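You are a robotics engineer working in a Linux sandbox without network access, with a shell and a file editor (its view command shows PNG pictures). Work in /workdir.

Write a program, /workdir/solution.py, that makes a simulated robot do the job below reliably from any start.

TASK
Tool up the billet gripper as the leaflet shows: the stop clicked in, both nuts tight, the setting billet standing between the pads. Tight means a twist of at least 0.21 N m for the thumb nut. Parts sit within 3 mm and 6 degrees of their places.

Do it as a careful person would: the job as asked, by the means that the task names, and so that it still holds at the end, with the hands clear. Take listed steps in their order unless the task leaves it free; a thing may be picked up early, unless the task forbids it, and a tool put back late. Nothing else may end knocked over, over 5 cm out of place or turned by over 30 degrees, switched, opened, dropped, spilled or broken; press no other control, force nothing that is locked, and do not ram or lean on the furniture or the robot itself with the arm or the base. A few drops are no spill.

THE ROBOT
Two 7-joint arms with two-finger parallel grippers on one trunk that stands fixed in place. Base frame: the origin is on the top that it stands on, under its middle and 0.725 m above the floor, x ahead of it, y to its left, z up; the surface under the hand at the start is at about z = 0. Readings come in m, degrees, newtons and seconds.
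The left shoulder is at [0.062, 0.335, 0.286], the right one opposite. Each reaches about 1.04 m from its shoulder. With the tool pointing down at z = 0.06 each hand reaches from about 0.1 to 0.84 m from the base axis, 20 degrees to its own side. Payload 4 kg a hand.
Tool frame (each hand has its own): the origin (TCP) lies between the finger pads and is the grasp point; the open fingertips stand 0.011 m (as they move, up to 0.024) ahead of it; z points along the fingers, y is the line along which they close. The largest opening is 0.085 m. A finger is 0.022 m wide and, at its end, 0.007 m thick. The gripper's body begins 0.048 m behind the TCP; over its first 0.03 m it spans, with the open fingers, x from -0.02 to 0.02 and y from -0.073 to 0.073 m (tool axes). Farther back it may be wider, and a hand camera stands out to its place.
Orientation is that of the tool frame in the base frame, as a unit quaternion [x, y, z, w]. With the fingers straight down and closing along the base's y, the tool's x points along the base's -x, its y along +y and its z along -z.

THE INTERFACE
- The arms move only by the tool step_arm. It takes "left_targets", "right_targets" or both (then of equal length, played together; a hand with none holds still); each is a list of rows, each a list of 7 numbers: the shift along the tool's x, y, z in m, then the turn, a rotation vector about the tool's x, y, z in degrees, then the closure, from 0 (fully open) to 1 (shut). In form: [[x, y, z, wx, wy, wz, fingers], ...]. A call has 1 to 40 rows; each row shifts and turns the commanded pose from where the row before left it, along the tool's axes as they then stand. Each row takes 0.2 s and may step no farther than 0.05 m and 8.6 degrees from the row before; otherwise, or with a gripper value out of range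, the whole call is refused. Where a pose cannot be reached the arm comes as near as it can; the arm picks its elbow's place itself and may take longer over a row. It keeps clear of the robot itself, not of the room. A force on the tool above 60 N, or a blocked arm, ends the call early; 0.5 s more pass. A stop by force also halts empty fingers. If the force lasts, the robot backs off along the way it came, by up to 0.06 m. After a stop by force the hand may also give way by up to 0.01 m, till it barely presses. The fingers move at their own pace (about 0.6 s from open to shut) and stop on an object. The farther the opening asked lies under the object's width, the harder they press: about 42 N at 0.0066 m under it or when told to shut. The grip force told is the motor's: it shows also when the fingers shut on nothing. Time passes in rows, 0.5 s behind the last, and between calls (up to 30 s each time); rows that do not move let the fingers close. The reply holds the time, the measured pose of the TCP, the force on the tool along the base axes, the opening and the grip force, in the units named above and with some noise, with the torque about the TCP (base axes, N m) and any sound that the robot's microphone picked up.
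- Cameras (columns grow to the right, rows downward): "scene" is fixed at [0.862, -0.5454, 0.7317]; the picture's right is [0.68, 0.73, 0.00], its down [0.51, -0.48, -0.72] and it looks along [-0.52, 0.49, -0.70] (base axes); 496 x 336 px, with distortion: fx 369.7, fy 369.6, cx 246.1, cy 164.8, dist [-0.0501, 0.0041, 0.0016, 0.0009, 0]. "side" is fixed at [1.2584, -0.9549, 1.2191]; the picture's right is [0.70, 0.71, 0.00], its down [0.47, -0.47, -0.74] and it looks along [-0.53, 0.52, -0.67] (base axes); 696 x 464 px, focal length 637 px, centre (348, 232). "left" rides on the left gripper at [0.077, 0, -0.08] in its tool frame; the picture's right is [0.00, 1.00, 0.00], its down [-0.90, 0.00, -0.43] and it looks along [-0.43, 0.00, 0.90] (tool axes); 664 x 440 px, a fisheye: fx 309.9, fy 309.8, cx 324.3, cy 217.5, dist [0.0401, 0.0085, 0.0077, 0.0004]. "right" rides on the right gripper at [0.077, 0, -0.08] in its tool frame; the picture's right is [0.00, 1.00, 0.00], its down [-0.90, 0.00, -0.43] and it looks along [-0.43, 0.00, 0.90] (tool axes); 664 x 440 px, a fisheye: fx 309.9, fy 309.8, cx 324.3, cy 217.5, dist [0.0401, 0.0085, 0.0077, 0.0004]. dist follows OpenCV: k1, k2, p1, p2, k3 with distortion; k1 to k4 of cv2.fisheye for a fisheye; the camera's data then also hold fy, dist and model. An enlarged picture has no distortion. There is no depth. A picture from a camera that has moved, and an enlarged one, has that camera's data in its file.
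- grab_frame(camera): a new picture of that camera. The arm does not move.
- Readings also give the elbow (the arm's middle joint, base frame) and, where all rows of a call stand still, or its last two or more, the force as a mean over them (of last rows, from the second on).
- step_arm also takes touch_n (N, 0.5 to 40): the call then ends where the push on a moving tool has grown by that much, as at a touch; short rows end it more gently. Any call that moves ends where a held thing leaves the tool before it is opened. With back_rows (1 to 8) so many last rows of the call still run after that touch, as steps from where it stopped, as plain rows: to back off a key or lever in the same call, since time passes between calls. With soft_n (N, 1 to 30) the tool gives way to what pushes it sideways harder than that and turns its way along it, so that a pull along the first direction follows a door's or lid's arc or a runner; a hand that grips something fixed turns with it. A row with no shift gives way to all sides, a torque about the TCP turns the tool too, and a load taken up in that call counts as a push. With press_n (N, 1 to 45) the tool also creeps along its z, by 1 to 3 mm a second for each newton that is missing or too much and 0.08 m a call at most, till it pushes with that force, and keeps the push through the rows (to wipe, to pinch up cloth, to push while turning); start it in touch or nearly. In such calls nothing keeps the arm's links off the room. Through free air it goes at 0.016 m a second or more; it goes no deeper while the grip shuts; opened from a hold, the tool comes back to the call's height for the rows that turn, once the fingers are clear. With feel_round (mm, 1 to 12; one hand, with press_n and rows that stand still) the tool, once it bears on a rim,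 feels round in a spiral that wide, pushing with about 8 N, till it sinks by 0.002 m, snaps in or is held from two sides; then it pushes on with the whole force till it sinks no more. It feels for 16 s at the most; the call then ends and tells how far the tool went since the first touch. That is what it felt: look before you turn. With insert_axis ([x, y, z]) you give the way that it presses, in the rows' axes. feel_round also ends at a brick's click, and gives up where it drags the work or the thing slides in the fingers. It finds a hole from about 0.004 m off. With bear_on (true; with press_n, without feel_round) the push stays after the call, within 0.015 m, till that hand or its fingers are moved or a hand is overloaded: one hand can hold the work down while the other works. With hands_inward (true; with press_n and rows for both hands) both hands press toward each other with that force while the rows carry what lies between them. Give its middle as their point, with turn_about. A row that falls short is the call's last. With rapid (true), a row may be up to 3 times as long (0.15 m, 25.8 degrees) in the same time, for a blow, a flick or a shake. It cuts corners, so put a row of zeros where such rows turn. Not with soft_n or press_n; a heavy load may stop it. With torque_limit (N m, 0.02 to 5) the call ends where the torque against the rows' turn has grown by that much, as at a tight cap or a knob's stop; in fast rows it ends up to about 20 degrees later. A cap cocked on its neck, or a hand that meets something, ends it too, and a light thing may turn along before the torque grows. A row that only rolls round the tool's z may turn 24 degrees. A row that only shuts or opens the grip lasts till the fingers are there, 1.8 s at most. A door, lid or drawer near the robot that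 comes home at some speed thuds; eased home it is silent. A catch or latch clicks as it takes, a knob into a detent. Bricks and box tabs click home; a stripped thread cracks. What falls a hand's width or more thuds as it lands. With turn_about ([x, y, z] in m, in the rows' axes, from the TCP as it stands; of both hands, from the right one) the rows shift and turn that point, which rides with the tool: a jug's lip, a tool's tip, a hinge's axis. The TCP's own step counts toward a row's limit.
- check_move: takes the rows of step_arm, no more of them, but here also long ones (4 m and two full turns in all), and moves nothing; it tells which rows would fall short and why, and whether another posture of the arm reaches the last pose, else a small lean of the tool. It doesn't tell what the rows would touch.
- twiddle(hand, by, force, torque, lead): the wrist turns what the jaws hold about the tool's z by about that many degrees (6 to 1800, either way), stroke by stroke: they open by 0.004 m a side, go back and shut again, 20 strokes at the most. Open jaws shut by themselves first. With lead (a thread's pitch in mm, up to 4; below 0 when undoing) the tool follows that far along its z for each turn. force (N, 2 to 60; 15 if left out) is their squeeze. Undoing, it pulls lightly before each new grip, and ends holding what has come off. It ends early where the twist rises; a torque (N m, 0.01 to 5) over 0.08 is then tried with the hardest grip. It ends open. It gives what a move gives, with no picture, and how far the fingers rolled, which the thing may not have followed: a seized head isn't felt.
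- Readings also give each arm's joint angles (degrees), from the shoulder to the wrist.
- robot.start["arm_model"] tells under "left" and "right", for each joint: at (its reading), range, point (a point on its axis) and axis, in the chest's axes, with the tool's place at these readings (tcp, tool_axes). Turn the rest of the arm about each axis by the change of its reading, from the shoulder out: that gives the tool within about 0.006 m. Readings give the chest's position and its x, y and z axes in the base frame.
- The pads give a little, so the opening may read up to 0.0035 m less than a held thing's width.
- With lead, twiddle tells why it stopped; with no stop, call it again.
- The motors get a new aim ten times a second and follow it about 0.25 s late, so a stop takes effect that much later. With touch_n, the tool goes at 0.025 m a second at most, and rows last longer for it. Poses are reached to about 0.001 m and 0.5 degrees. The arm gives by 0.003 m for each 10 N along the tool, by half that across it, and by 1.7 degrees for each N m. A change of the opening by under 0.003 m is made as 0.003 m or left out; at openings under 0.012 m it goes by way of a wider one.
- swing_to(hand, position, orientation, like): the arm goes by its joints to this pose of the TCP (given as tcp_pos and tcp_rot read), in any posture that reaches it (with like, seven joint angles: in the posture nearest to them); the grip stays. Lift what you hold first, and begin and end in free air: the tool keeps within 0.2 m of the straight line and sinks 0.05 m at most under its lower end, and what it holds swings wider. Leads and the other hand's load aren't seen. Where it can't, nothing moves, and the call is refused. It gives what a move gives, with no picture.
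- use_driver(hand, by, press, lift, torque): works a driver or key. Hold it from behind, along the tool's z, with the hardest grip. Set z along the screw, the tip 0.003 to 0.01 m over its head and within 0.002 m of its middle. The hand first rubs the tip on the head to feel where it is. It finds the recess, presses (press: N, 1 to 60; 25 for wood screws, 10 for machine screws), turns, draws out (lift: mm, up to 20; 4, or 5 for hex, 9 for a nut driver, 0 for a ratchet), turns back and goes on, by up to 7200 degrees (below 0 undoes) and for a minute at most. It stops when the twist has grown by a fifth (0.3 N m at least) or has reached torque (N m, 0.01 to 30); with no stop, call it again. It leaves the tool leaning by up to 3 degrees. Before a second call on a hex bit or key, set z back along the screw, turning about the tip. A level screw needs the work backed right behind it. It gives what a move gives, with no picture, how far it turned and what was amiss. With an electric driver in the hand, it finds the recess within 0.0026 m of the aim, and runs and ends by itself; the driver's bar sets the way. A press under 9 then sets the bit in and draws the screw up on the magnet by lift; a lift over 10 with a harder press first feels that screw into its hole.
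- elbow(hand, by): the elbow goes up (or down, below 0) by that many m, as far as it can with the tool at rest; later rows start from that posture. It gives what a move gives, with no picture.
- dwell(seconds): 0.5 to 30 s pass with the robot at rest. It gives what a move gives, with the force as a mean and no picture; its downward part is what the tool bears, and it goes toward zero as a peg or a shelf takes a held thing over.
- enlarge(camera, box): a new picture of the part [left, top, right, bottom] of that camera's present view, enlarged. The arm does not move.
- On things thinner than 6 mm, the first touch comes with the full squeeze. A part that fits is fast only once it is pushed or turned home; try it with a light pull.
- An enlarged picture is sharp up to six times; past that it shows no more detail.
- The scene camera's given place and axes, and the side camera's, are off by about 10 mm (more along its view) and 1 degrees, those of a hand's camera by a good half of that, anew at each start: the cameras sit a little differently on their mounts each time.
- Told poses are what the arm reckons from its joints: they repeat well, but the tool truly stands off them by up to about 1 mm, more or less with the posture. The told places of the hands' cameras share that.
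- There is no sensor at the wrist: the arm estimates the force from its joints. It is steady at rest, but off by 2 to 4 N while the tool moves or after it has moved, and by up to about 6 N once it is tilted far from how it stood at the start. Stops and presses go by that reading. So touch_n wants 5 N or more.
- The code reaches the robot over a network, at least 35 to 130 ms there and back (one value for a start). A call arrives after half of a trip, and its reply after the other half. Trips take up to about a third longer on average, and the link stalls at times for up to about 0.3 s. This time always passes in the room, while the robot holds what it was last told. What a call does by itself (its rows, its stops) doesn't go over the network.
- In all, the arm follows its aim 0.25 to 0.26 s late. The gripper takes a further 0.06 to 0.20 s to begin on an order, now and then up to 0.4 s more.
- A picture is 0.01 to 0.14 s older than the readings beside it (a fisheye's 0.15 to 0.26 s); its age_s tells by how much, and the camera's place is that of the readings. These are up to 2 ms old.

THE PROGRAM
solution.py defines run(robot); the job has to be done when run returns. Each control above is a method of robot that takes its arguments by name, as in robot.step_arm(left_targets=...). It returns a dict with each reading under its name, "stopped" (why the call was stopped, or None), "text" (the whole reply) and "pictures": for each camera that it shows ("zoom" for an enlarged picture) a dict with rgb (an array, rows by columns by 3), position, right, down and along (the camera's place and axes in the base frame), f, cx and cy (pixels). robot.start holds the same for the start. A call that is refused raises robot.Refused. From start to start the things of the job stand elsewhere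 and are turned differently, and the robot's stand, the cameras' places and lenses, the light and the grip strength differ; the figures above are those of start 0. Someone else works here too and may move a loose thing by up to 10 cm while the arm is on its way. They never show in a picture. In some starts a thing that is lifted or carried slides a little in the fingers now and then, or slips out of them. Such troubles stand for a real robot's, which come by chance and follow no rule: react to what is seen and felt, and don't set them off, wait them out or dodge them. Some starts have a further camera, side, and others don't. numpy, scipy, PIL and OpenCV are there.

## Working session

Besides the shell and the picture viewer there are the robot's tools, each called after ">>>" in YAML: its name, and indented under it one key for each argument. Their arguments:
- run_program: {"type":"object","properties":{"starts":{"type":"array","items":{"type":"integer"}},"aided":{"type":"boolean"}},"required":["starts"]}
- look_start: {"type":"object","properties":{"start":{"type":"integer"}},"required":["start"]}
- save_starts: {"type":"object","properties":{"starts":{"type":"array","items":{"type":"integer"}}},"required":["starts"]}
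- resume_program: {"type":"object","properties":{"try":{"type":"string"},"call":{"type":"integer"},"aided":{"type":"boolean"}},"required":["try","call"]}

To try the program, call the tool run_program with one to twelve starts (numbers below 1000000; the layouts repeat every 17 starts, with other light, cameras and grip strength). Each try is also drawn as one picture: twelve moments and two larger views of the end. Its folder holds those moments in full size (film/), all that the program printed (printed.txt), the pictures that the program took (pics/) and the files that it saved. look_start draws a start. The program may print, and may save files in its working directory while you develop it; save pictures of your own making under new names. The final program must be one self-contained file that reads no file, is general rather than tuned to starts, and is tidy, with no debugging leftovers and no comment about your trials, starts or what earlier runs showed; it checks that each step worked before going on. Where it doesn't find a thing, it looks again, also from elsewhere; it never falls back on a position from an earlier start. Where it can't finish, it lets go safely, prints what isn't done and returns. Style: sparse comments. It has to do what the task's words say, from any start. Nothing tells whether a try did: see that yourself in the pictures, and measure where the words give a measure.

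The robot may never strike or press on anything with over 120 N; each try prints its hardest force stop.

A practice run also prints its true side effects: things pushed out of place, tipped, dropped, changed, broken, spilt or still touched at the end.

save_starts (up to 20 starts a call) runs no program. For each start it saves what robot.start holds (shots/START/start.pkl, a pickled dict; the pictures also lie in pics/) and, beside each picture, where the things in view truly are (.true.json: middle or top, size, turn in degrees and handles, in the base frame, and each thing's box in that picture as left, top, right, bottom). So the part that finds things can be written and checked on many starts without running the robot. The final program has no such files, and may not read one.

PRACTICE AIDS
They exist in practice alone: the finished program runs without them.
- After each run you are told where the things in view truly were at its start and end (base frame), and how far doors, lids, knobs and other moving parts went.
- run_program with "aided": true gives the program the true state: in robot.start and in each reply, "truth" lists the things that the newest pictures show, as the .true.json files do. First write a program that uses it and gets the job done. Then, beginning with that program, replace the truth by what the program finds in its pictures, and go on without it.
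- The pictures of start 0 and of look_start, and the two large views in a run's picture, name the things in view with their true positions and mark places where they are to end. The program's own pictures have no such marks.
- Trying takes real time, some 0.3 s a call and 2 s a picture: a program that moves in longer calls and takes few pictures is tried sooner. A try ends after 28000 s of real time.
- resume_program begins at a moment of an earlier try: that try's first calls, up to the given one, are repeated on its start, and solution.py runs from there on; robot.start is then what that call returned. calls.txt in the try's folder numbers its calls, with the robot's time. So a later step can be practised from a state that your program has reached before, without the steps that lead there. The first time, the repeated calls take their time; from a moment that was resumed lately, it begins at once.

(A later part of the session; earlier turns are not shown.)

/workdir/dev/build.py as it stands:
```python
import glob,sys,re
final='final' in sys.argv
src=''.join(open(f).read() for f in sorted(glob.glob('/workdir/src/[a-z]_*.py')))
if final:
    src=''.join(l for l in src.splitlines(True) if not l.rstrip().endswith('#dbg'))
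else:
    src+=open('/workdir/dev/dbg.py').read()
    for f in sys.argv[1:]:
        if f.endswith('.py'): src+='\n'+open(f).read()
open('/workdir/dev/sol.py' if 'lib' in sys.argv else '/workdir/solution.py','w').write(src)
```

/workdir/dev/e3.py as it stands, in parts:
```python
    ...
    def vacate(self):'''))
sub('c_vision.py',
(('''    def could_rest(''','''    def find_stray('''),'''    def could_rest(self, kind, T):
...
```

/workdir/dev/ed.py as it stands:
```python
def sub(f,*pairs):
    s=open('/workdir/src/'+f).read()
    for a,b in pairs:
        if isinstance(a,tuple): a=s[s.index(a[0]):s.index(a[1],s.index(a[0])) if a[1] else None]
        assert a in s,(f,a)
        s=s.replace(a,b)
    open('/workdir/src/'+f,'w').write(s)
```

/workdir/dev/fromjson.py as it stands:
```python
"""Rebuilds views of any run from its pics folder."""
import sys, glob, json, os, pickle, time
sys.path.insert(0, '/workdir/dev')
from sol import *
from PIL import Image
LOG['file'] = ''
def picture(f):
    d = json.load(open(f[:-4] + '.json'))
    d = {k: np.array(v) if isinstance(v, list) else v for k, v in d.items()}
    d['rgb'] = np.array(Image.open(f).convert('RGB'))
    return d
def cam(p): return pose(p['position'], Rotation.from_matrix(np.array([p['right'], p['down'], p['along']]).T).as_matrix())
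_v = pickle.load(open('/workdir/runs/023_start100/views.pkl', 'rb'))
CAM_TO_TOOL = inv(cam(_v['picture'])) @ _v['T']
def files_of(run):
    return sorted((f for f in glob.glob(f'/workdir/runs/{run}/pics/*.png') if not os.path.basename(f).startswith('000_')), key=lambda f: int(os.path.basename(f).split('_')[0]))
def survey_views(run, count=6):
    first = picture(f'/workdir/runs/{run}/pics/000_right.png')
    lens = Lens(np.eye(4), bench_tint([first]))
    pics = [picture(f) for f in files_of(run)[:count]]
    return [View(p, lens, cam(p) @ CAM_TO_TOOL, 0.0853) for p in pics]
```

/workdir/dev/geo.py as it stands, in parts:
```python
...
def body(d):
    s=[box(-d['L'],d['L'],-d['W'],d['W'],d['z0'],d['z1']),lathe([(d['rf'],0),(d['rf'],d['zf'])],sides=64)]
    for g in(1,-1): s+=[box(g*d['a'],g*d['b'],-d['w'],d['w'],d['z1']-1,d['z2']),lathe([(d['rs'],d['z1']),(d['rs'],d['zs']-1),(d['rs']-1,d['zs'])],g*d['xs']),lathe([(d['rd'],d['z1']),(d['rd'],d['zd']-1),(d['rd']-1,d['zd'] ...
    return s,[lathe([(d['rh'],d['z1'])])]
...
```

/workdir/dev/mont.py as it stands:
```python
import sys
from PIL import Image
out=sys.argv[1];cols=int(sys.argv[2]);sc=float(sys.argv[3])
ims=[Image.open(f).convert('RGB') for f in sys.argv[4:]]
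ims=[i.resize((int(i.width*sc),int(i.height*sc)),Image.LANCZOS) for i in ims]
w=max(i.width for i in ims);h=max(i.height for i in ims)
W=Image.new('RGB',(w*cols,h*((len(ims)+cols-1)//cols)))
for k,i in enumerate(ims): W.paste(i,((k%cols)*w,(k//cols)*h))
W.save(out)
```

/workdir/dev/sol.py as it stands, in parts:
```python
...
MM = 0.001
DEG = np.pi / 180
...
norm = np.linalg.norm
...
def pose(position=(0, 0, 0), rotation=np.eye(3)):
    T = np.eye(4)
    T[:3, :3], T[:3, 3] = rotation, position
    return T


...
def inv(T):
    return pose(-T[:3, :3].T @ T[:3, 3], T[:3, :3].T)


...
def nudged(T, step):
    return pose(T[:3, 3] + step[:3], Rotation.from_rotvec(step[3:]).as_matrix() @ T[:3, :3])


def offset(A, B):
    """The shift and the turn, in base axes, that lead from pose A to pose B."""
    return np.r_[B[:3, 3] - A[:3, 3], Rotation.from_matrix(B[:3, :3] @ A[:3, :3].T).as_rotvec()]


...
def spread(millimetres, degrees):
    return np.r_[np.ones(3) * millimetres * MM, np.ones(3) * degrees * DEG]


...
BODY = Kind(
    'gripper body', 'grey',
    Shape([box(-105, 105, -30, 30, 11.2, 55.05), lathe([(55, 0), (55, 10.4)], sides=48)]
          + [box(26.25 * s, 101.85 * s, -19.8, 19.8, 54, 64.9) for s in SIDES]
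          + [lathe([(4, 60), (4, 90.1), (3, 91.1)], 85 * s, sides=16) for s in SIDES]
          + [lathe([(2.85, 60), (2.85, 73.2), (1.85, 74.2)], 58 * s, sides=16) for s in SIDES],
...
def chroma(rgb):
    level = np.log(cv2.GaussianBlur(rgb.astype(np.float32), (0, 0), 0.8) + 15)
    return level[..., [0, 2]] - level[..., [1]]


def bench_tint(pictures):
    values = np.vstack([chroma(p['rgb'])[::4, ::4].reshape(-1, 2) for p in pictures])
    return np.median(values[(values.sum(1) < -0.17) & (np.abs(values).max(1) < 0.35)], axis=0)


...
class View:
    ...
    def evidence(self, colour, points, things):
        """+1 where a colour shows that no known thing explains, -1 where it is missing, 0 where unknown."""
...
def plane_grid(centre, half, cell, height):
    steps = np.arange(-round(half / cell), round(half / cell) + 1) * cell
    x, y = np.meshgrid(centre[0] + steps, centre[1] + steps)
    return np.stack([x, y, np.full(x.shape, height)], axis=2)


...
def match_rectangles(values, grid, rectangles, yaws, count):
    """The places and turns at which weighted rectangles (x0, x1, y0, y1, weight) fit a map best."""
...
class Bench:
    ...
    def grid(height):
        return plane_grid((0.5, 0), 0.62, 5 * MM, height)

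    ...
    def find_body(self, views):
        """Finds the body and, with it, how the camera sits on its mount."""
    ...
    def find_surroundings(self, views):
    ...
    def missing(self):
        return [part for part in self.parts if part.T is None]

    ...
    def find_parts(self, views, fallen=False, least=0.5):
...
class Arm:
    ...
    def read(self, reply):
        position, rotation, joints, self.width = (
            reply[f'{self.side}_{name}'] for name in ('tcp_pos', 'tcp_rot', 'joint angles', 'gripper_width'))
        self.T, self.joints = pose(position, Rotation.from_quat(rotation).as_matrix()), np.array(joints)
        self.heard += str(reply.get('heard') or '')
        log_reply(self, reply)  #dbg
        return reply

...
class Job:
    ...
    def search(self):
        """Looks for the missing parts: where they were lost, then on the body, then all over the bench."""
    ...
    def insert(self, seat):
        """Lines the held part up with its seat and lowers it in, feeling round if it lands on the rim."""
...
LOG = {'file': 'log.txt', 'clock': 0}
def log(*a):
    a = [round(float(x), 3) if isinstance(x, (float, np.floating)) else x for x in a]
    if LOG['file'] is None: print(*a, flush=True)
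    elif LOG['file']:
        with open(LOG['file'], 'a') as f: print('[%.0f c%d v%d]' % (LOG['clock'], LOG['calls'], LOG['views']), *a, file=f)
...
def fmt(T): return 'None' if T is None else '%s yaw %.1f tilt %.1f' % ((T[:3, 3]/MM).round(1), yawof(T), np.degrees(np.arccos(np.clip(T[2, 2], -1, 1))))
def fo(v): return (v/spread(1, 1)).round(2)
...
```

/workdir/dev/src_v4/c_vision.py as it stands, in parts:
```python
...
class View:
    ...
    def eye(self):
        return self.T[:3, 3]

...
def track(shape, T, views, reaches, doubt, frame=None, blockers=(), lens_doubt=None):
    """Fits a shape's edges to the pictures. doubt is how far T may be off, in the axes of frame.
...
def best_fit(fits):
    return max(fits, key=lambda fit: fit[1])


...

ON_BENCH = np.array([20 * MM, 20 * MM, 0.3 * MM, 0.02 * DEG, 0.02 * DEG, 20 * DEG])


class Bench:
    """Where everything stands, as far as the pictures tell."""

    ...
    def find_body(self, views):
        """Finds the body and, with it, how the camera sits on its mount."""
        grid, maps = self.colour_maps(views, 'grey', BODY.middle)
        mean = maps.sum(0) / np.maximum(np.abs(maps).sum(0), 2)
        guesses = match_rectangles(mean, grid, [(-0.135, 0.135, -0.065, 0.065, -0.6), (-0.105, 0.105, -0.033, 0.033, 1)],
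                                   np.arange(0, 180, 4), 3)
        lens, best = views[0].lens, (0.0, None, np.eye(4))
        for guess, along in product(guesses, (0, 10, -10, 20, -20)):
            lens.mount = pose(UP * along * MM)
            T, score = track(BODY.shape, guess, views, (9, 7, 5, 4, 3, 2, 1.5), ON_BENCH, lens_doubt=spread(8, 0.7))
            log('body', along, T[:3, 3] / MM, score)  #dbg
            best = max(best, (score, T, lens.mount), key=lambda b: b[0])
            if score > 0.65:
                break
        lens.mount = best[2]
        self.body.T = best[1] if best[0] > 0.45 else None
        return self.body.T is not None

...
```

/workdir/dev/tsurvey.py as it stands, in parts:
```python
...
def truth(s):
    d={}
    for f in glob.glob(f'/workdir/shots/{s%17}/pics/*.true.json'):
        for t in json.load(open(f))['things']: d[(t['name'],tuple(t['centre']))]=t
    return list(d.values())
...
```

```bash
cd /workdir/dev; python3 - <<'EOF'
from ed import sub
sub('c_vision.py',
(("""        lens, best = views[0].lens, (0.0, None, np.eye(4))""", "        return self.body.T is not None"),
"""        lens = views[0].lens

        def fit(guess, shift):
            lens.mount = pose(np.array(shift) * MM)
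            T, score = track(BODY.shape, guess, views, (9, 7, 5, 4, 3, 2, 1.5), ON_BENCH, lens_doubt=spread(8, 0.7))
            return T, score, lens.mount

        for guess in guesses:
            T, score, mount = best_fit(fit(guess, shift) for shift in MOUNT_SHIFTS)
            lens.mount = mount if score > 0.42 else np.eye(4)
            if score > 0.42:
                self.body.T = T
                break
"""),
("""20 * DEG])


class Bench""", """20 * DEG])
MOUNT_SHIFTS = list(product(range(-18, 19, 9), range(-18, 19, 9), (-14, 0, 14)))


class Bench"""))
EOF
python3 build.py lib; sed -n '/def find_body/,/def find_surr/p' ../src/c_vision.py
python3 - <<'EOF'
import glob,re,numpy as np
pats={'confirm':r'\] confirm .*tilt [0-9.]+ ([0-9.]+) ','load':r'\] load [a-z ]+ ([-0-9.]+) ','body':r'body seen ([0-9.]+)','mounted':r'mounted [a-z ]+ ([0-9.]+) '}
for d in sorted(glob.glob('/workdir/runs/0[12][1340]_*')):
    try: L=open(d+'/log.txt').read()
    except: continue
    o=[]
    for k,p in pats.items():
        v=sorted(float(x) for x in re.findall(p,L))
        if v: o.append('%s %s med %.2f'%(k,[round(x,2) for x in v[:2]],np.median(v)))
    lf=re.search(r'leaflet \[.*?\] \[(.*?)\]',L)
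    print(d[14:].replace('start',''),'lf',lf and max(map(float,lf.group(1).split(','))),' | '.join(o))
EOF
```

```text
    def find_body(self, views):
        """Finds the body and, with it, how the camera sits on its mount."""
        grid, maps = self.colour_maps(views, 'grey', BODY.middle)
        mean = maps.sum(0) / np.maximum(np.abs(maps).sum(0), 2)
        guesses = match_rectangles(mean, grid, [(-0.135, 0.135, -0.065, 0.065, -0.6), (-0.105, 0.105, -0.033, 0.033, 1)],
                                   np.arange(0, 180, 4), 3)
        lens = views[0].lens

        def fit(guess, shift):
            lens.mount = pose(np.array(shift) * MM)
            T, score = track(BODY.shape, guess, views, (9, 7, 5, 4, 3, 2, 1.5), ON_BENCH, lens_doubt=spread(8, 0.7))
            return T, score, lens.mount

        for guess in guesses:
            T, score, mount = best_fit(fit(guess, shift) for shift in MOUNT_SHIFTS)
            lens.mount = mount if score > 0.42 else np.eye(4)
            if score > 0.42:
                self.body.T = T
                break
        return self.body.T is not None

    def find_surroundings(self, views):
010_10 lf 0.85 confirm [0.77, 0.8] med 0.91 | load [0.53, 0.54] med 0.90 | body [0.7, 0.77] med 0.84 | mounted [0.72, 0.85] med 0.92
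010_21 lf 0.56 confirm [0.08, 0.79] med 0.89 | load [0.44, 0.55] med 0.90 | body [0.76, 0.79] med 0.85 | mounted [0.78, 0.86] med 0.93
010_29 lf 0.69 confirm [0.8, 0.84] med 0.89 | load [0.48, 0.5] med 0.91 | body [0.67, 0.69] med 0.87 | mounted [0.7, 0.75] med 0.88
011_34 lf 0.96 confirm [0.81, 0.84] med 0.91 | load [0.76, 0.81] med 0.96 | body [0.66, 0.73] med 0.84 | mounted [0.81, 0.82] med 0.88
011_35 lf 0.8 confirm [0.83, 0.83] med 0.91 | load [0.75, 0.76] med 0.95 | body [0.73, 0.77] med 0.86 | mounted [0.87, 0.88] med 0.93
011_37 lf 0.86 confirm [0.08, 0.86] med 0.89 | load [0.76, 0.77] med 0.96 | body [0.71, 0.72] med 0.85 | mounted [0.79, 0.81] med 0.92
013_53 lf 0.53 confirm [0.88, 0.88] med 0.94 | load [0.85, 0.89] med 0.94 | body [0.73, 0.77] med 0.83 | mounted [0.83, 0.87] med 0.92
013_56 lf 0.75 confirm [0.77, 0.78] med 0.89 | load [0.73, 0.75] med 0.91 | body [0.61, 0.64] med 0.79 | mounted [0.78, 0.85] med 0.90
013_57 lf 0.89 confirm [0.8, 0.84] med 0.94 | load [0.77, 0.81] med 0.90 | body [0.57, 0.67] med 0.80 | mounted [0.7, 0.74] med 0.86
013_58 lf 0.93 confirm [0.87, 0.87] med 0.93 | load [0.7, 0.82] med 0.97 | body [0.72, 0.73] med 0.82 | mounted [0.82, 0.89] med 0.92
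013_59 lf 0.84 confirm [0.85, 0.87] med 0.91 | load [0.81, 0.83] med 0.99 | body [0.75, 0.77] med 0.86 | mounted [0.86, 0.88] med 0.92
013_60 lf 0.88 confirm [0.86, 0.87] med 0.90 | load [0.8, 0.81] med 0.89 | body [0.61, 0.69] med 0.82 | mounted [0.79, 0.8] med 0.87
014_55 lf 0.53 confirm [0.79, 0.83] med 0.93 | load [0.9, 0.9] med 0.96 | body [0.73, 0.78] med 0.88 | mounted [0.85, 0.89] med 0.93
014_62 lf 0.81 confirm [0.77, 0.83] med 0.90 | load [0.7, 0.83] med 0.92 | body [0.71, 0.74] med 0.86 | mounted [0.79, 0.8] med 0.90
014_64 lf 0.86 confirm [0.82, 0.84] med 0.90 | load [0.8, 0.85] med 0.93 | body [0.65, 0.69] med 0.86 | mounted [0.81, 0.84] med 0.90
014_65 lf 0.84 confirm [0.76, 0.9] med 0.92 | load [0.81, 0.84] med 0.96 | body [0.66, 0.75] med 0.86 | mounted [0.76, 0.77] med 0.91
014_66 lf 0.77 confirm [0.79, 0.86] med 0.95 | load [0.8, 0.8] med 0.95 | body [0.69, 0.71] med 0.84 | mounted [0.84, 0.85] med 0.93
014_67 lf 0.97 confirm [0.81, 0.87] med 0.90 | load [0.78, 0.79] med 0.93 | body [0.75, 0.75] med 0.87 | mounted [0.81, 0.87] med 0.94
020_68 lf 0.97 confirm [0.19, 0.45] med 0.88 | load [0.71, 0.77] med 0.92 | body [0.72, 0.74] med 0.87 | mounted [0.81, 0.85] med 0.90
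020_70 lf 0.8 confirm [0.12, 0.3] med 0.89 | load [0.54, 0.58] med 0.94 | body [0.66, 0.69] med 0.87 | mounted [0.75, 0.87] med 0.91
020_73 lf 0.75 confirm [0.75, 0.77] med 0.88 | load [0.67, 0.73] med 0.93 | body [0.51, 0.67] med 0.82 | mounted [0.77, 0.83] med 0.88
020_76 lf 0.8 confirm [0.77, 0.9] med 0.94 | load [0.7, 0.87] med 0.92 | body [0.62, 0.71] med 0.81 | mounted [0.79, 0.81] med 0.90
020_80 lf 0.72 confirm [0.0, 0.68] med 0.91 | load [0.78, 0.88] med 0.98 | body [0.8, 0.8] med 0.88 | mounted [0.86, 0.92] med 0.92
020_83 lf 0.87 confirm [0.7, 0.74] med 0.84 | load [0.62, 0.76] med 0.69
023_100 lf 0.82 confirm [0.76, 0.86] med 0.91 | load [0.8, 0.81] med 0.91 | body [0.67, 0.69] med 0.86 | mounted [0.83, 0.87] med 0.90
023_101 lf 0.98 confirm [0.82, 0.86] med 0.90 | load [0.76, 0.77] med 0.92 | body [0.72, 0.75] med 0.84 | mounted [0.75, 0.82] med 0.93
023_102 lf 0.86 confirm [0.86, 0.86] med 0.91 | load [0.74, 0.8] med 0.96 | body [0.64, 0.7] med 0.78 | mounted [0.8, 0.8] med 0.89
023_103 lf 0.78 confirm [0.79, 0.87] med 0.89 | load [0.76, 0.8] med 0.92 | body [0.67, 0.68] med 0.84 | mounted [0.79, 0.83] med 0.90
023_104 lf 0.81 confirm [0.86, 0.86] med 0.90 | load [0.88, 0.9] med 0.96 | body [0.72, 0.77] med 0.85 | mounted [0.81, 0.85] med 0.92
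023_105 lf 0.66 confirm [0.18, 0.86] med 0.90 | load [0.76, 0.85] med 0.94 | body [0.72, 0.74] med 0.88 | mounted [0.78, 0.85] med 0.91
023_106 lf 0.57 confirm [0.8, 0.84] med 0.92 | load [0.84, 0.85] med 0.94 | body [0.72, 0.76] med 0.87 | mounted [0.81, 0.81] med 0.92
023_107 lf 0.76 confirm [0.83, 0.87] med 0.90 | load [0.72, 0.82] med 0.94 | body [0.74, 0.78] med 0.88 | mounted [0.81, 0.82] med 0.93
023_108 lf 0.92 confirm [0.86, 0.87] med 0.94 | load [0.68, 0.71] med 0.94 | body [0.69, 0.71] med 0.86 | mounted [0.83, 0.87] med 0.91
023_109 lf 0.93 confirm [0.86, 0.87] med 0.91 | load [0.75, 0.76] med 0.91 | body [0.67, 0.73] med 0.86 | mounted [0.87, 0.88] med 0.92
023_110 lf 0.85 confirm [0.8, 0.87] med 0.90 | load [0.79, 0.83] med 0.99 | body [0.63, 0.74] med 0.87 | mounted [0.8, 0.86] med 0.93
023_111 lf 0.88 confirm [0.89, 0.91] med 0.92 | load [0.79, 0.82] med 0.92 | body [0.71, 0.71] med 0.86 | mounted [0.87, 0.87] med 0.93
```

```bash
cd /workdir/dev; cat > tmount.py <<'EOF'
import os; os.environ['OPENBLAS_NUM_THREADS']='1'
from fromjson import *
import tsurvey
LOG['file']=''
cv2.setNumThreads(1)
for run in sys.argv[1:]:
    s=int(run.split('start')[1]); rng=np.random.default_rng(s)
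    V=survey_views(run); err=rng.normal(size=6)*np.r_[6*MM,6*MM,11*MM,.7*DEG,.7*DEG,.7*DEG]*(s!=113)
    for v in V: v.told=v.told@inv(nudged(np.eye(4),err))
    b=Bench(); lens=V[0].lens
    if not b.find_body(V): print(s,'NOT FOUND',fo(err),flush=True); continue
    score=track(BODY.shape,b.body.T,V,(1.5,),ON_BENCH)[1]
    b.find_surroundings(V); b.find_parts(V); o=[]
    for p in b.parts+[b.leaflet]:
        o.append(999 if p.T is None else min(norm((q['centre']-p.centre)[:2]) for q in tsurvey.truth(s) if q['name']==p.kind.name)/MM)
    print(s,'%.2f'%score,fo(offset(np.eye(4),lens.mount)).round(1),(b.body.T[:2,3]/MM).round(),'parts %.1f leaflet %.0f'%(max(o[:-1]),o[-1]),'' if b.tray.T is not None else 'no tray',[p.kind.name for p in b.missing()] or '',flush=True)
EOF
cd ../runs; A=$(ls -d 023_* 013_*); B=$(ls -d 024_* 014_*); cd ../dev; (timeout 570 python3 tmount.py $A > /tmp/a.txt 2>&1 & timeout 570 python3 tmount.py $B > /tmp/b.txt 2>&1; wait); cat /tmp/a.txt /tmp/b.txt | sed -E 's/ +/ /g'
```

```text
53 0.73 [-4. -1. 4.6 -0.4 -1.7 0. ] [232. 50.] parts 0.9 leaflet 1 
56 0.68 [-7.1 2.7 23.6 1.2 -0.1 0.8] [501. -68.] parts 2.1 leaflet 2 
57 0.68 [ 0. 9.3 27.5 0.8 0.5 0.9] [500. -68.] parts 1.2 leaflet 1 
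58 0.74 [ -5.5 1. -19.9 -0.7 -1. -0. ] [500. -67.] parts 1.2 leaflet 2 
59 0.45 [-8.7 1.8 13.6 -0. -0.7 -0.8] [501. -55.] parts 999.0 leaflet 13 ['gripper finger', 'gripper finger', 'jaw pad', 'jaw pad', 'setting billet', 'end stop', 'thumb nut', 'thumb nut']
60 0.68 [-2.7 -2.5 15. -1.3 -1. 0.4] [500. -68.] parts 1.4 leaflet 1 
100 0.73 [ 0.6 2.7 7.3 0.7 -0.3 0.6] [400. -67.] parts 1.2 leaflet 2 
101 0.73 [ -5. -10. -5. 1. -0.1 0.1] [500. -67.] parts 1.4 leaflet 3 
102 NOT FOUND [ 3.75 12.99 10.51 -0.76 -0.42 0.6 ]
103 0.70 [10.9 -4.2 14.3 -0.5 0.6 -0.6] [399. -68.] parts 1.3 leaflet 1 
104 0.76 [ 3. 3.7 -9.8 -0.2 -1. 0.4] [232. 50.] parts 0.8 leaflet 2 
105 0.74 [ 9.2 10.3 5.4 -0. 0. 1.1] [500. -67.] parts 1.0 leaflet 2 
106 0.73 [ 6.4 2.6 7.5 -0.1 0.4 -1.4] [182. -0.] parts 999.0 leaflet 2 ['setting billet']
107 NOT FOUND [ 2.28 -11.33 -0.49 1.25 -1.05 0.42]
108 0.56 [ 8.2 2.5 19.3 0. 0.6 0.6] [515. -68.] parts 999.0 leaflet 9 ['gripper finger', 'gripper finger', 'jaw pad', 'jaw pad', 'end stop', 'thumb nut', 'thumb nut']
109 0.74 [ 3.5 12.7 6. -0.8 -0.5 0.3] [500. -68.] parts 1.1 leaflet 2 
110 0.76 [ 2.9 1.6 24. 0.2 -1.3 0.2] [501. -68.] parts 1.2 leaflet 1 
111 0.74 [ -0.7 -10.8 5.9 -1. 0.1 1.5] [501. -67.] parts 1.6 leaflet 3 
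55 0.77 [ 0.2 -14.5 0.3 0.9 -0.3 1. ] [182. 0.] parts 0.6 leaflet 1 
62 0.73 [ 0.8 -10.6 -11.4 0.1 -0.7 -0.7] [500. -68.] parts 1.2 leaflet 2 
64 0.73 [ -6.4 0.2 -18.3 0.6 1.1 0.9] [400. -67.] parts 1.5 leaflet 3 
65 0.71 [-4.8 5.7 -1.2 -1.1 -0.5 0.2] [400. -69.] parts 1.2 leaflet 1 
66 0.75 [ 4.9 -4.8 -0.9 -0.8 -0.4 -1.4] [400. -67.] parts 1.3 leaflet 2 
67 0.78 [-6. 9.1 4.5 -0.1 0.7 0.7] [499. -67.] parts 2.4 leaflet 3 
112 0.61 [ -4.2 4.4 -10.7 0.6 -0.5 1.8] [500. -66.] parts 2.8 leaflet 3 
113 0.67 [-1.2 -7.5 -5.1 1.1 0.3 0.4] [500. -68.] parts 0.9 leaflet 2 
114 0.73 [-6.6 3.2 -8.8 1.4 0.7 0.6] [233. 100.] parts 1.4 leaflet 2 
115 0.75 [ 7.4 -11.8 -10.9 0.6 0. -0.4] [400. -67.] parts 1.1 leaflet 2 
116 0.76 [ 1.7 -0.3 11.3 -1. -0.4 1.1] [401. -67.] parts 1.2 leaflet 2 
117 0.72 [ 1.7 13.5 -18.6 1.3 -0.1 0.1] [401. -67.] parts 2.6 leaflet 2 
118 0.74 [-4.9 5.9 3.7 -1.2 -0.1 -1.3] [501. -68.] parts 2.0 leaflet 1 
119 0.67 [ -4.6 16.8 -13.3 -0.2 0.2 -0. ] [400. -69.] parts 1.6 leaflet 1 
120 0.74 [-2.8 9.6 5.3 -0.7 1.6 -0.6] [401. -67.] parts 1.7 leaflet 2 
121 0.76 [-1.2 -4.4 10.2 -0.8 0.7 0.4] [232. 51.] parts 1.6 leaflet 2 
122 0.73 [-5.5 -0.7 5.1 0.5 -0.4 -0.2] [501. -68.] parts 1.5 leaflet 2 
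123 0.70 [ 0.2 4.8 37. 0.2 1.1 0.2] [182. 0.] parts 1.0 leaflet 1 
```

>>> save_starts:
  starts: [200,201,202,203,204,205,206,207,208,209,210,211,212,213,214,215,216,217,218,219]

```text
shots/200: start.pkl, pics/000_scene.true.json, pics/000_right.true.json, pics/000_left.true.json, pics/000_side.true.json
shots/201: start.pkl, pics/000_scene.true.json, pics/000_right.true.json, pics/000_left.true.json, pics/000_side.true.json
shots/202: start.pkl, pics/000_scene.true.json, pics/000_right.true.json, pics/000_left.true.json, pics/000_side.true.json
shots/203: start.pkl, pics/000_scene.true.json, pics/000_right.true.json, pics/000_left.true.json, pics/000_side.true.json
shots/204: start.pkl, pics/000_scene.true.json, pics/000_right.true.json, pics/000_left.true.json, pics/000_side.true.json
shots/205: start.pkl, pics/000_scene.true.json, pics/000_right.true.json, pics/000_left.true.json, pics/000_side.true.json
shots/206: start.pkl, pics/000_scene.true.json, pics/000_right.true.json, pics/000_left.true.json, pics/000_side.true.json
shots/207: start.pkl, pics/000_scene.true.json, pics/000_right.true.json, pics/000_left.true.json, pics/000_side.true.json
shots/208: start.pkl, pics/000_scene.true.json, pics/000_right.true.json, pics/000_left.true.json, pics/000_side.true.json
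shots/209: start.pkl, pics/000_scene.true.json, pics/000_right.true.json, pics/000_left.true.json, pics/000_side.true.json
shots/210: start.pkl, pics/000_scene.true.json, pics/000_right.true.json, pics/000_left.true.json, pics/000_side.true.json
shots/211: start.pkl, pics/000_scene.true.json, pics/000_right.true.json, pics/000_left.true.json, pics/000_side.true.json
shots/212: start.pkl, pics/000_scene.true.json, pics/000_right.true.json, pics/000_left.true.json, pics/000_side.true.json
shots/213: start.pkl, pics/000_scene.true.json, pics/000_right.true.json, pics/000_left.true.json, pics/000_side.true.json
shots/214: start.pkl, pics/000_scene.true.json, pics/000_right.true.json, pics/000_left.true.json, pics/000_side.true.json
shots/215: start.pkl, pics/000_scene.true.json, pics/000_right.true.json, pics/000_left.true.json, pics/000_side.true.json
shots/216: start.pkl, pics/000_scene.true.json, pics/000_right.true.json, pics/000_left.true.json, pics/000_side.true.json
shots/217: start.pkl, pics/000_scene.true.json, pics/000_right.true.json, pics/000_left.true.json, pics/000_side.true.json
shots/218: start.pkl, pics/000_scene.true.json, pics/000_right.true.json, pics/000_left.true.json, pics/000_side.true.json
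shots/219: start.pkl, pics/000_scene.true.json, pics/000_right.true.json, pics/000_left.true.json, pics/000_side.true.json
```

```bash
cd /workdir/dev; cat > tmount1.py <<'EOF'
import os; os.environ['OPENBLAS_NUM_THREADS']='1'
from fromjson import *
cv2.setNumThreads(1)
RECT=[(-0.135,0.135,-0.065,0.065,-0.6),(-0.105,0.105,-0.033,0.033,1)]
def guesses(V,grid,count):
    maps=np.array([v.evidence('grey',grid,()) for v in V])
    return match_rectangles(maps.sum(0)/np.maximum(np.abs(maps).sum(0),2),grid,RECT,np.arange(0,180,3),count)
for run in sys.argv[1:]:
    s=int(run.split('start')[1]); rng=np.random.default_rng(s)
    V=survey_views(run); err=rng.normal(size=6)*np.r_[6*MM,6*MM,11*MM,.7*DEG,.7*DEG,.7*DEG]
    for v in V: v.told=v.told@inv(nudged(np.eye(4),err))
    lens=V[0].lens; g=guesses(V,Bench.grid(.05),1)[0]; print(s,'first guess',fmt(g)); res=[]; t=time.time()
    for m in MOUNT_SHIFTS:
        lens.mount=pose(np.array(m)*MM); h=guesses(V,plane_grid(g[:3,3],.16,4*MM,.05),1)[0]
        T,sc=track(BODY.shape,h,V,(9,7,5,4,3,2,1.5),ON_BENCH,lens_doubt=spread(8,.7)); res.append((sc,m,fmt(h),fmt(T)))
    res.sort(key=lambda r:-r[0]); print('  ',round(time.time()-t),'s',res[0][1:],[round(r[0],2) for r in res[:20:2]])
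EOF
(python3 tmount1.py 013_start59 023_start102 > /tmp/a.txt &  python3 tmount1.py 023_start107 023_start108 > /tmp/b.txt; wait); cat /tmp/a.txt /tmp/b.txt | sed -E 's/ +/ /g; s/ tilt 0.0//g'
```

```text
59 first guess [510. -55. 0.] yaw 177.0
 20 s ((-18, 18, -14), '[502. -67. 0.] yaw 0.0', '[501.6 -67.1 0. ] yaw 0.0') [0.75, 0.75, 0.75, 0.75, 0.53, 0.53, 0.48, 0.45, 0.45, 0.44]
102 first guess [400. -65. 0.] yaw 174.0
 22 s ((9, 9, -14), '[404. -65. 0.] yaw 0.0', '[400.6 -67.2 0. ] yaw -0.1') [0.66, 0.65, 0.65, 0.65, 0.64, 0.46, 0.44, 0.42, 0.39, 0.39]
107 first guess [500. -65. 0.] yaw 12.0
 21 s ((9, -18, -14), '[500. -65. 0.] yaw 0.0', '[500.4 -68.4 0. ] yaw 0.1') [0.75, 0.75, 0.75, 0.56, 0.48, 0.46, 0.46, 0.45, 0.44, 0.44]
108 first guess [520. -70. 0.] yaw 3.0
 21 s ((18, 0, 14), '[504. -70. 0.] yaw 0.0', '[500.3 -68.4 0. ] yaw 0.1') [0.75, 0.56, 0.55, 0.54, 0.53, 0.51, 0.5, 0.48, 0.45, 0.44]
```

```bash
cd /workdir/dev; python3 - <<'EOF'
from fromjson import *
rows=[]
fs=sorted(glob.glob('/workdir/shots/*/pics/000_right.png'))+sorted(glob.glob('/workdir/runs/0[12][34]_*/pics/000_right.png'))
for f in fs:
    p=picture(f); t=bench_tint([p]); c=chroma(p['rgb'])[::4,::4].reshape(-1,2)
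    sel=(c.sum(1)<-.17)&(np.abs(c).max(1)<.35)
    rows.append((t.sum(),t[0],t[1],sel.mean(),np.median(p['rgb'][::4,::4,1].ravel()[sel]),np.mean(np.abs(c[sel]-t).max(1)<.05)))
rows=np.array(rows); print(len(rows)); print('sum r b share green tight'); print(np.percentile(rows,[0,5,50,95,100],axis=0))
EOF
```

```text
73
sum r b share green tight
[[ -0.37  -0.33  -0.2    0.29  78.     0.87]
 [ -0.34  -0.21  -0.17   0.33  80.6    0.95]
 [ -0.3   -0.16  -0.14   0.39 120.     0.97]
 [ -0.26  -0.12  -0.1    0.43 148.4    0.99]
 [ -0.25  -0.1   -0.03   0.47 156.     0.99]]
```

```bash
cd /workdir/dev; python3 - <<'EOF'
from ed import sub
sub('c_vision.py',
(("""    def find_body(self, views):""", "    def find_surroundings"),
'''    def find_body(self, views):
        """Finds the body and, with it, how the camera sits on its mount."""
        lens = views[0].lens

        def guesses(grid, count):
            maps = np.array([view.evidence(BODY.colour, grid, ()) for view in views])
            mean = maps.sum(0) / np.maximum(np.abs(maps).sum(0), 2)
            rectangles = [(-0.135, 0.135, -0.065, 0.065, -0.6), (-0.105, 0.105, -0.033, 0.033, 1)]
            return match_rectangles(mean, grid, rectangles, np.arange(0, 180, 3), count)

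        def fit(near, shift):
            lens.mount = pose(np.array(shift) * MM)
            guess = guesses(plane_grid(near[:3, 3], 0.16, 4 * MM, BODY.middle), 1)[0]
            T, score = track(BODY.shape, guess, views, (9, 7, 5, 4, 3, 2, 1.5), ON_BENCH, lens_doubt=spread(8, 0.7))
            return T, score, lens.mount

        for near in guesses(self.grid(BODY.middle), 3):
            T, score, lens.mount = best_fit(fit(near, shift) for shift in MOUNT_SHIFTS)
            if score > 0.45:
                self.body.T = T
                return True
        lens.mount = np.eye(4)
        return False

'''))
EOF
python3 build.py lib; cd ../runs; A=$(ls -d 023_* 013_*); B=$(ls -d 024_* 014_*); cd ../dev; (timeout 575 python3 tmount.py $A > /tmp/a.txt 2>&1 & timeout 575 python3 tmount.py $B > /tmp/b.txt 2>&1; wait); cat /tmp/a.txt /tmp/b.txt | sed -E 's/ +/ /g; s/\[[-0-9. ]*\] \[/[/; s/parts //; s/leaflet //' | paste - - - 
```

```text
53 0.73 [232. 50.] 0.9 1 	56 0.68 [501. -68.] 1.9 2 	57 0.68 [500. -68.] 1.3 1 
58 0.75 [500. -67.] 1.2 2 	59 0.75 [502. -67.] 2.2 2 	60 0.68 [500. -68.] 1.5 1 
100 0.73 [400. -67.] 1.1 2 	101 0.72 [500. -67.] 1.4 3 	102 0.66 [401. -67.] 1.4 2 
103 0.70 [399. -68.] 1.5 0 	104 0.75 [232. 50.] 0.8 2 	105 0.74 [500. -67.] 1.0 2 
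106 0.73 [182. -0.] 999.0 2 ['setting billet']	107 0.75 [500. -68.] 1.0 2 	108 0.75 [500. -68.] 1.5 1 
55 0.77 [182. 0.] 0.6 1 	62 0.73 [500. -68.] 1.1 2 	64 0.74 [400. -67.] 1.5 2 
65 0.70 [400. -68.] 1.2 1 	66 0.75 [400. -67.] 1.2 2 	67 0.78 [499. -67.] 2.3 3 
112 0.61 [500. -66.] 2.8 3 	113 0.68 [500. -68.] 0.9 2 	114 0.73 [233. 100.] 1.4 2 
115 0.75 [400. -67.] 1.2 2 	116 0.76 [401. -67.] 1.3 2 	117 0.73 [401. -67.] 2.6 2 
118 0.74 [501. -68.] 2.0 1 	119 0.68 [400. -69.] 1.5 1 	120 0.74 [401. -67.] 1.8 2 
121 0.76 [232. 51.] 1.6 2 		
```

```bash
cd /workdir; grep -E "^\[.*\] setting billet" runs/023_start106/log.txt | head -3 | cut -c1-160; head -3 runs/024_start115/calls.txt | cut -c1-200; python3 - <<'EOF'
import sys; sys.path.insert(0,'dev')
from fromjson import *
for run in ['024_start115','024_start120']:
    o=[]
    for f in files_of(run)[10:]:
        d=json.load(open(f[:-4]+'.json')); b=os.path.basename(f)
        o.append('%s%s'%(b.split('_')[0],'z' if 'zoom' in b or d.get('model')!='fisheye' else 'W'))
    print(run,' '.join(o))
EOF
```

```text
[76 c35 v10] setting billet [([0.27, -0.36], 0.35), ([0.265, -0.329], 0.72)]
1 1.6 s step_arm
2 2.4 s step_arm
3 4.4 s swing_to
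024_start115 048W 050z 061z 071z 075z 085z 089W 092z 102z 113z 117z 123W 125z 137z 147z 151z 158W 160z 171z 177z 181z 200z 205W 207z 223W 227W 230W 233W 239W 241z 245W 247z 251W 253z 257W 259z 269z 277z 280z 288z 292z 299z 302z 307z 310z 317z 320z 327z 330z 336z 347W 349z 362W 365W 368W 375W 377z 386z 395z 399z 416z 422W 424z 433z 440z 444z 448W 450z 459z 468z 472z 477W 479z 489z 499z 503z
024_start120 049W 051z 066W 070W 074W 079W 081z 092z 099z 103z 112z 118W 121z 131z 138z 142z 148W 150z 160z 169z 173z 179W 181z 192z 198z 201z 209z 212z 219z 223z 242z 247W 249z 261z 269z 273z 290z 296W 298z 307z 315z 319z 325W 327z 340W 343W 346W 351W 353z 362z 370W 373z 381z 389z 393z 399W 401z 412z 420z 424z
```

View /workdir/runs/024_start115/film.png

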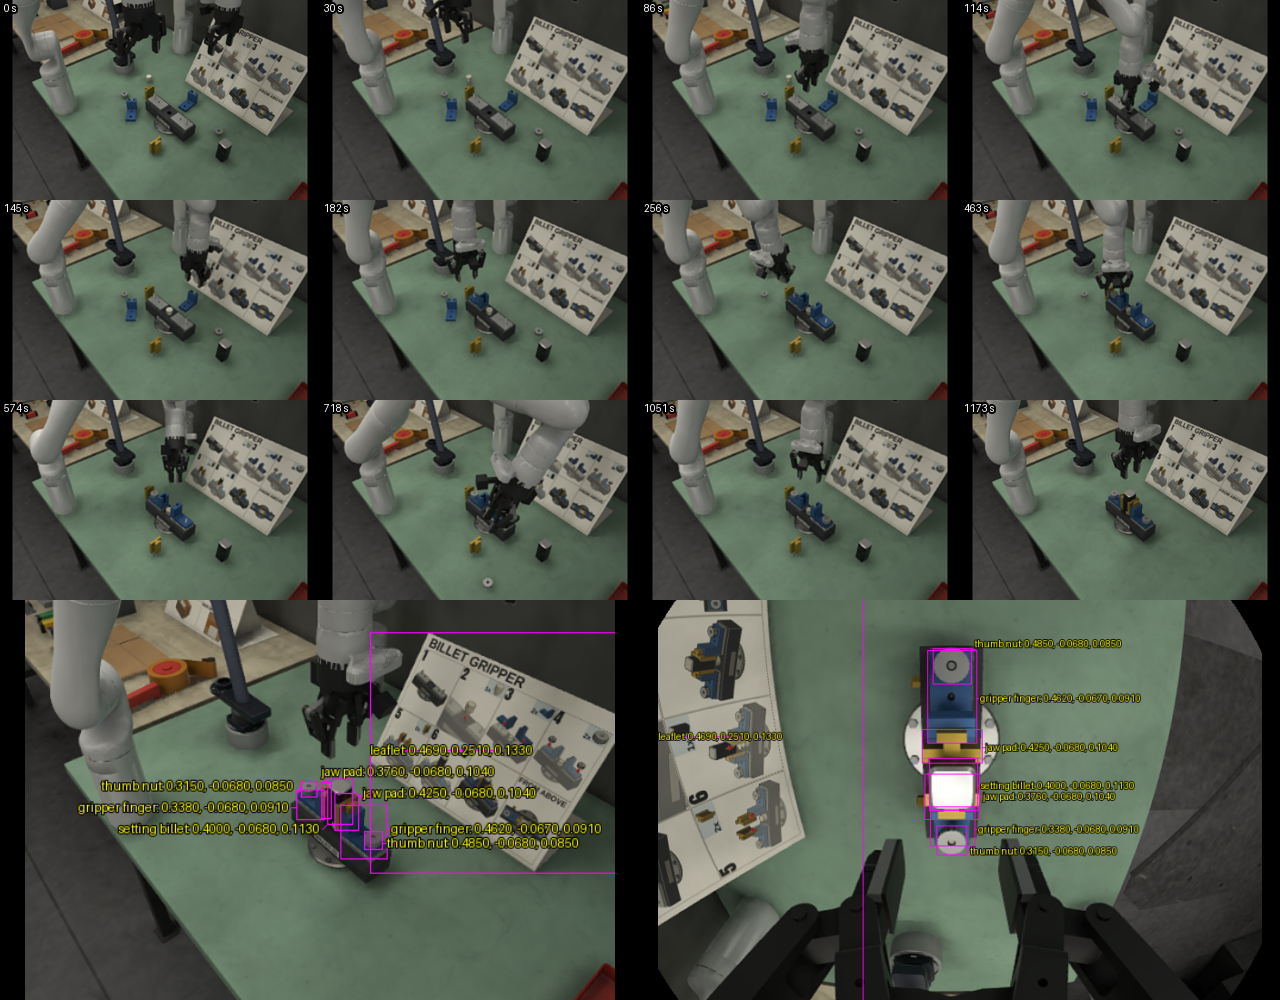

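```bash
cd /workdir; P=runs/024_start115/pics; python3 dev/mont.py pics/m.png 6 0.32 $(for n in 207 241 247 253 259 269 277 280 288 299 330 349; do ls $P/${n}_*.png; done)
```

```text
(no output)
```

View /workdir/pics/m.png

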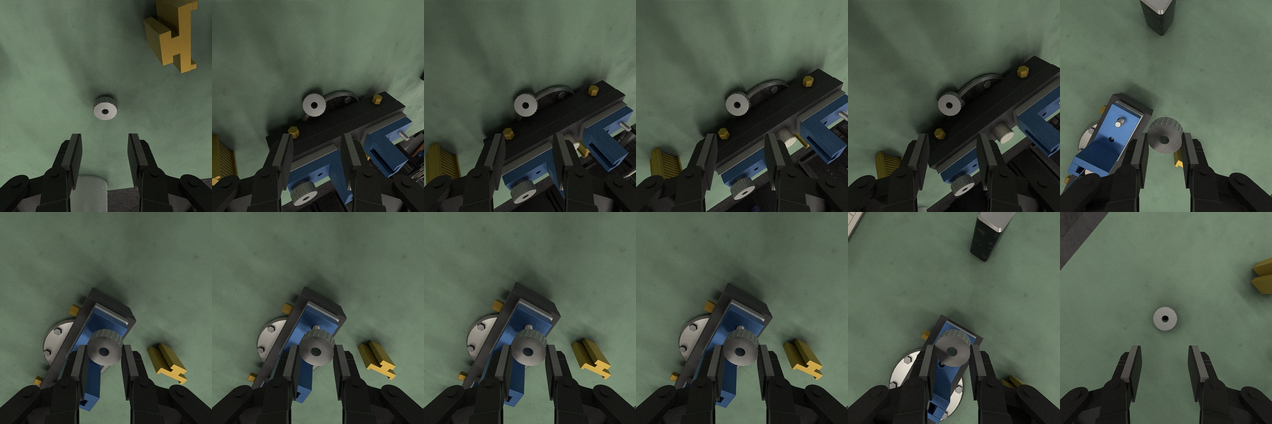

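```bash
cd /workdir; python3 dev/build.py final; python3 dev/lint.py solution.py; python3 -B -c "import solution"; md5sum solution.py; cp solution.py dev/solution_v5_final.py; rm -rf dev/src_v5; cp -r src dev/src_v5
```

```text
longest line 136 lines 1676
78ba413a4881641f756906d31650004d  solution.py
```

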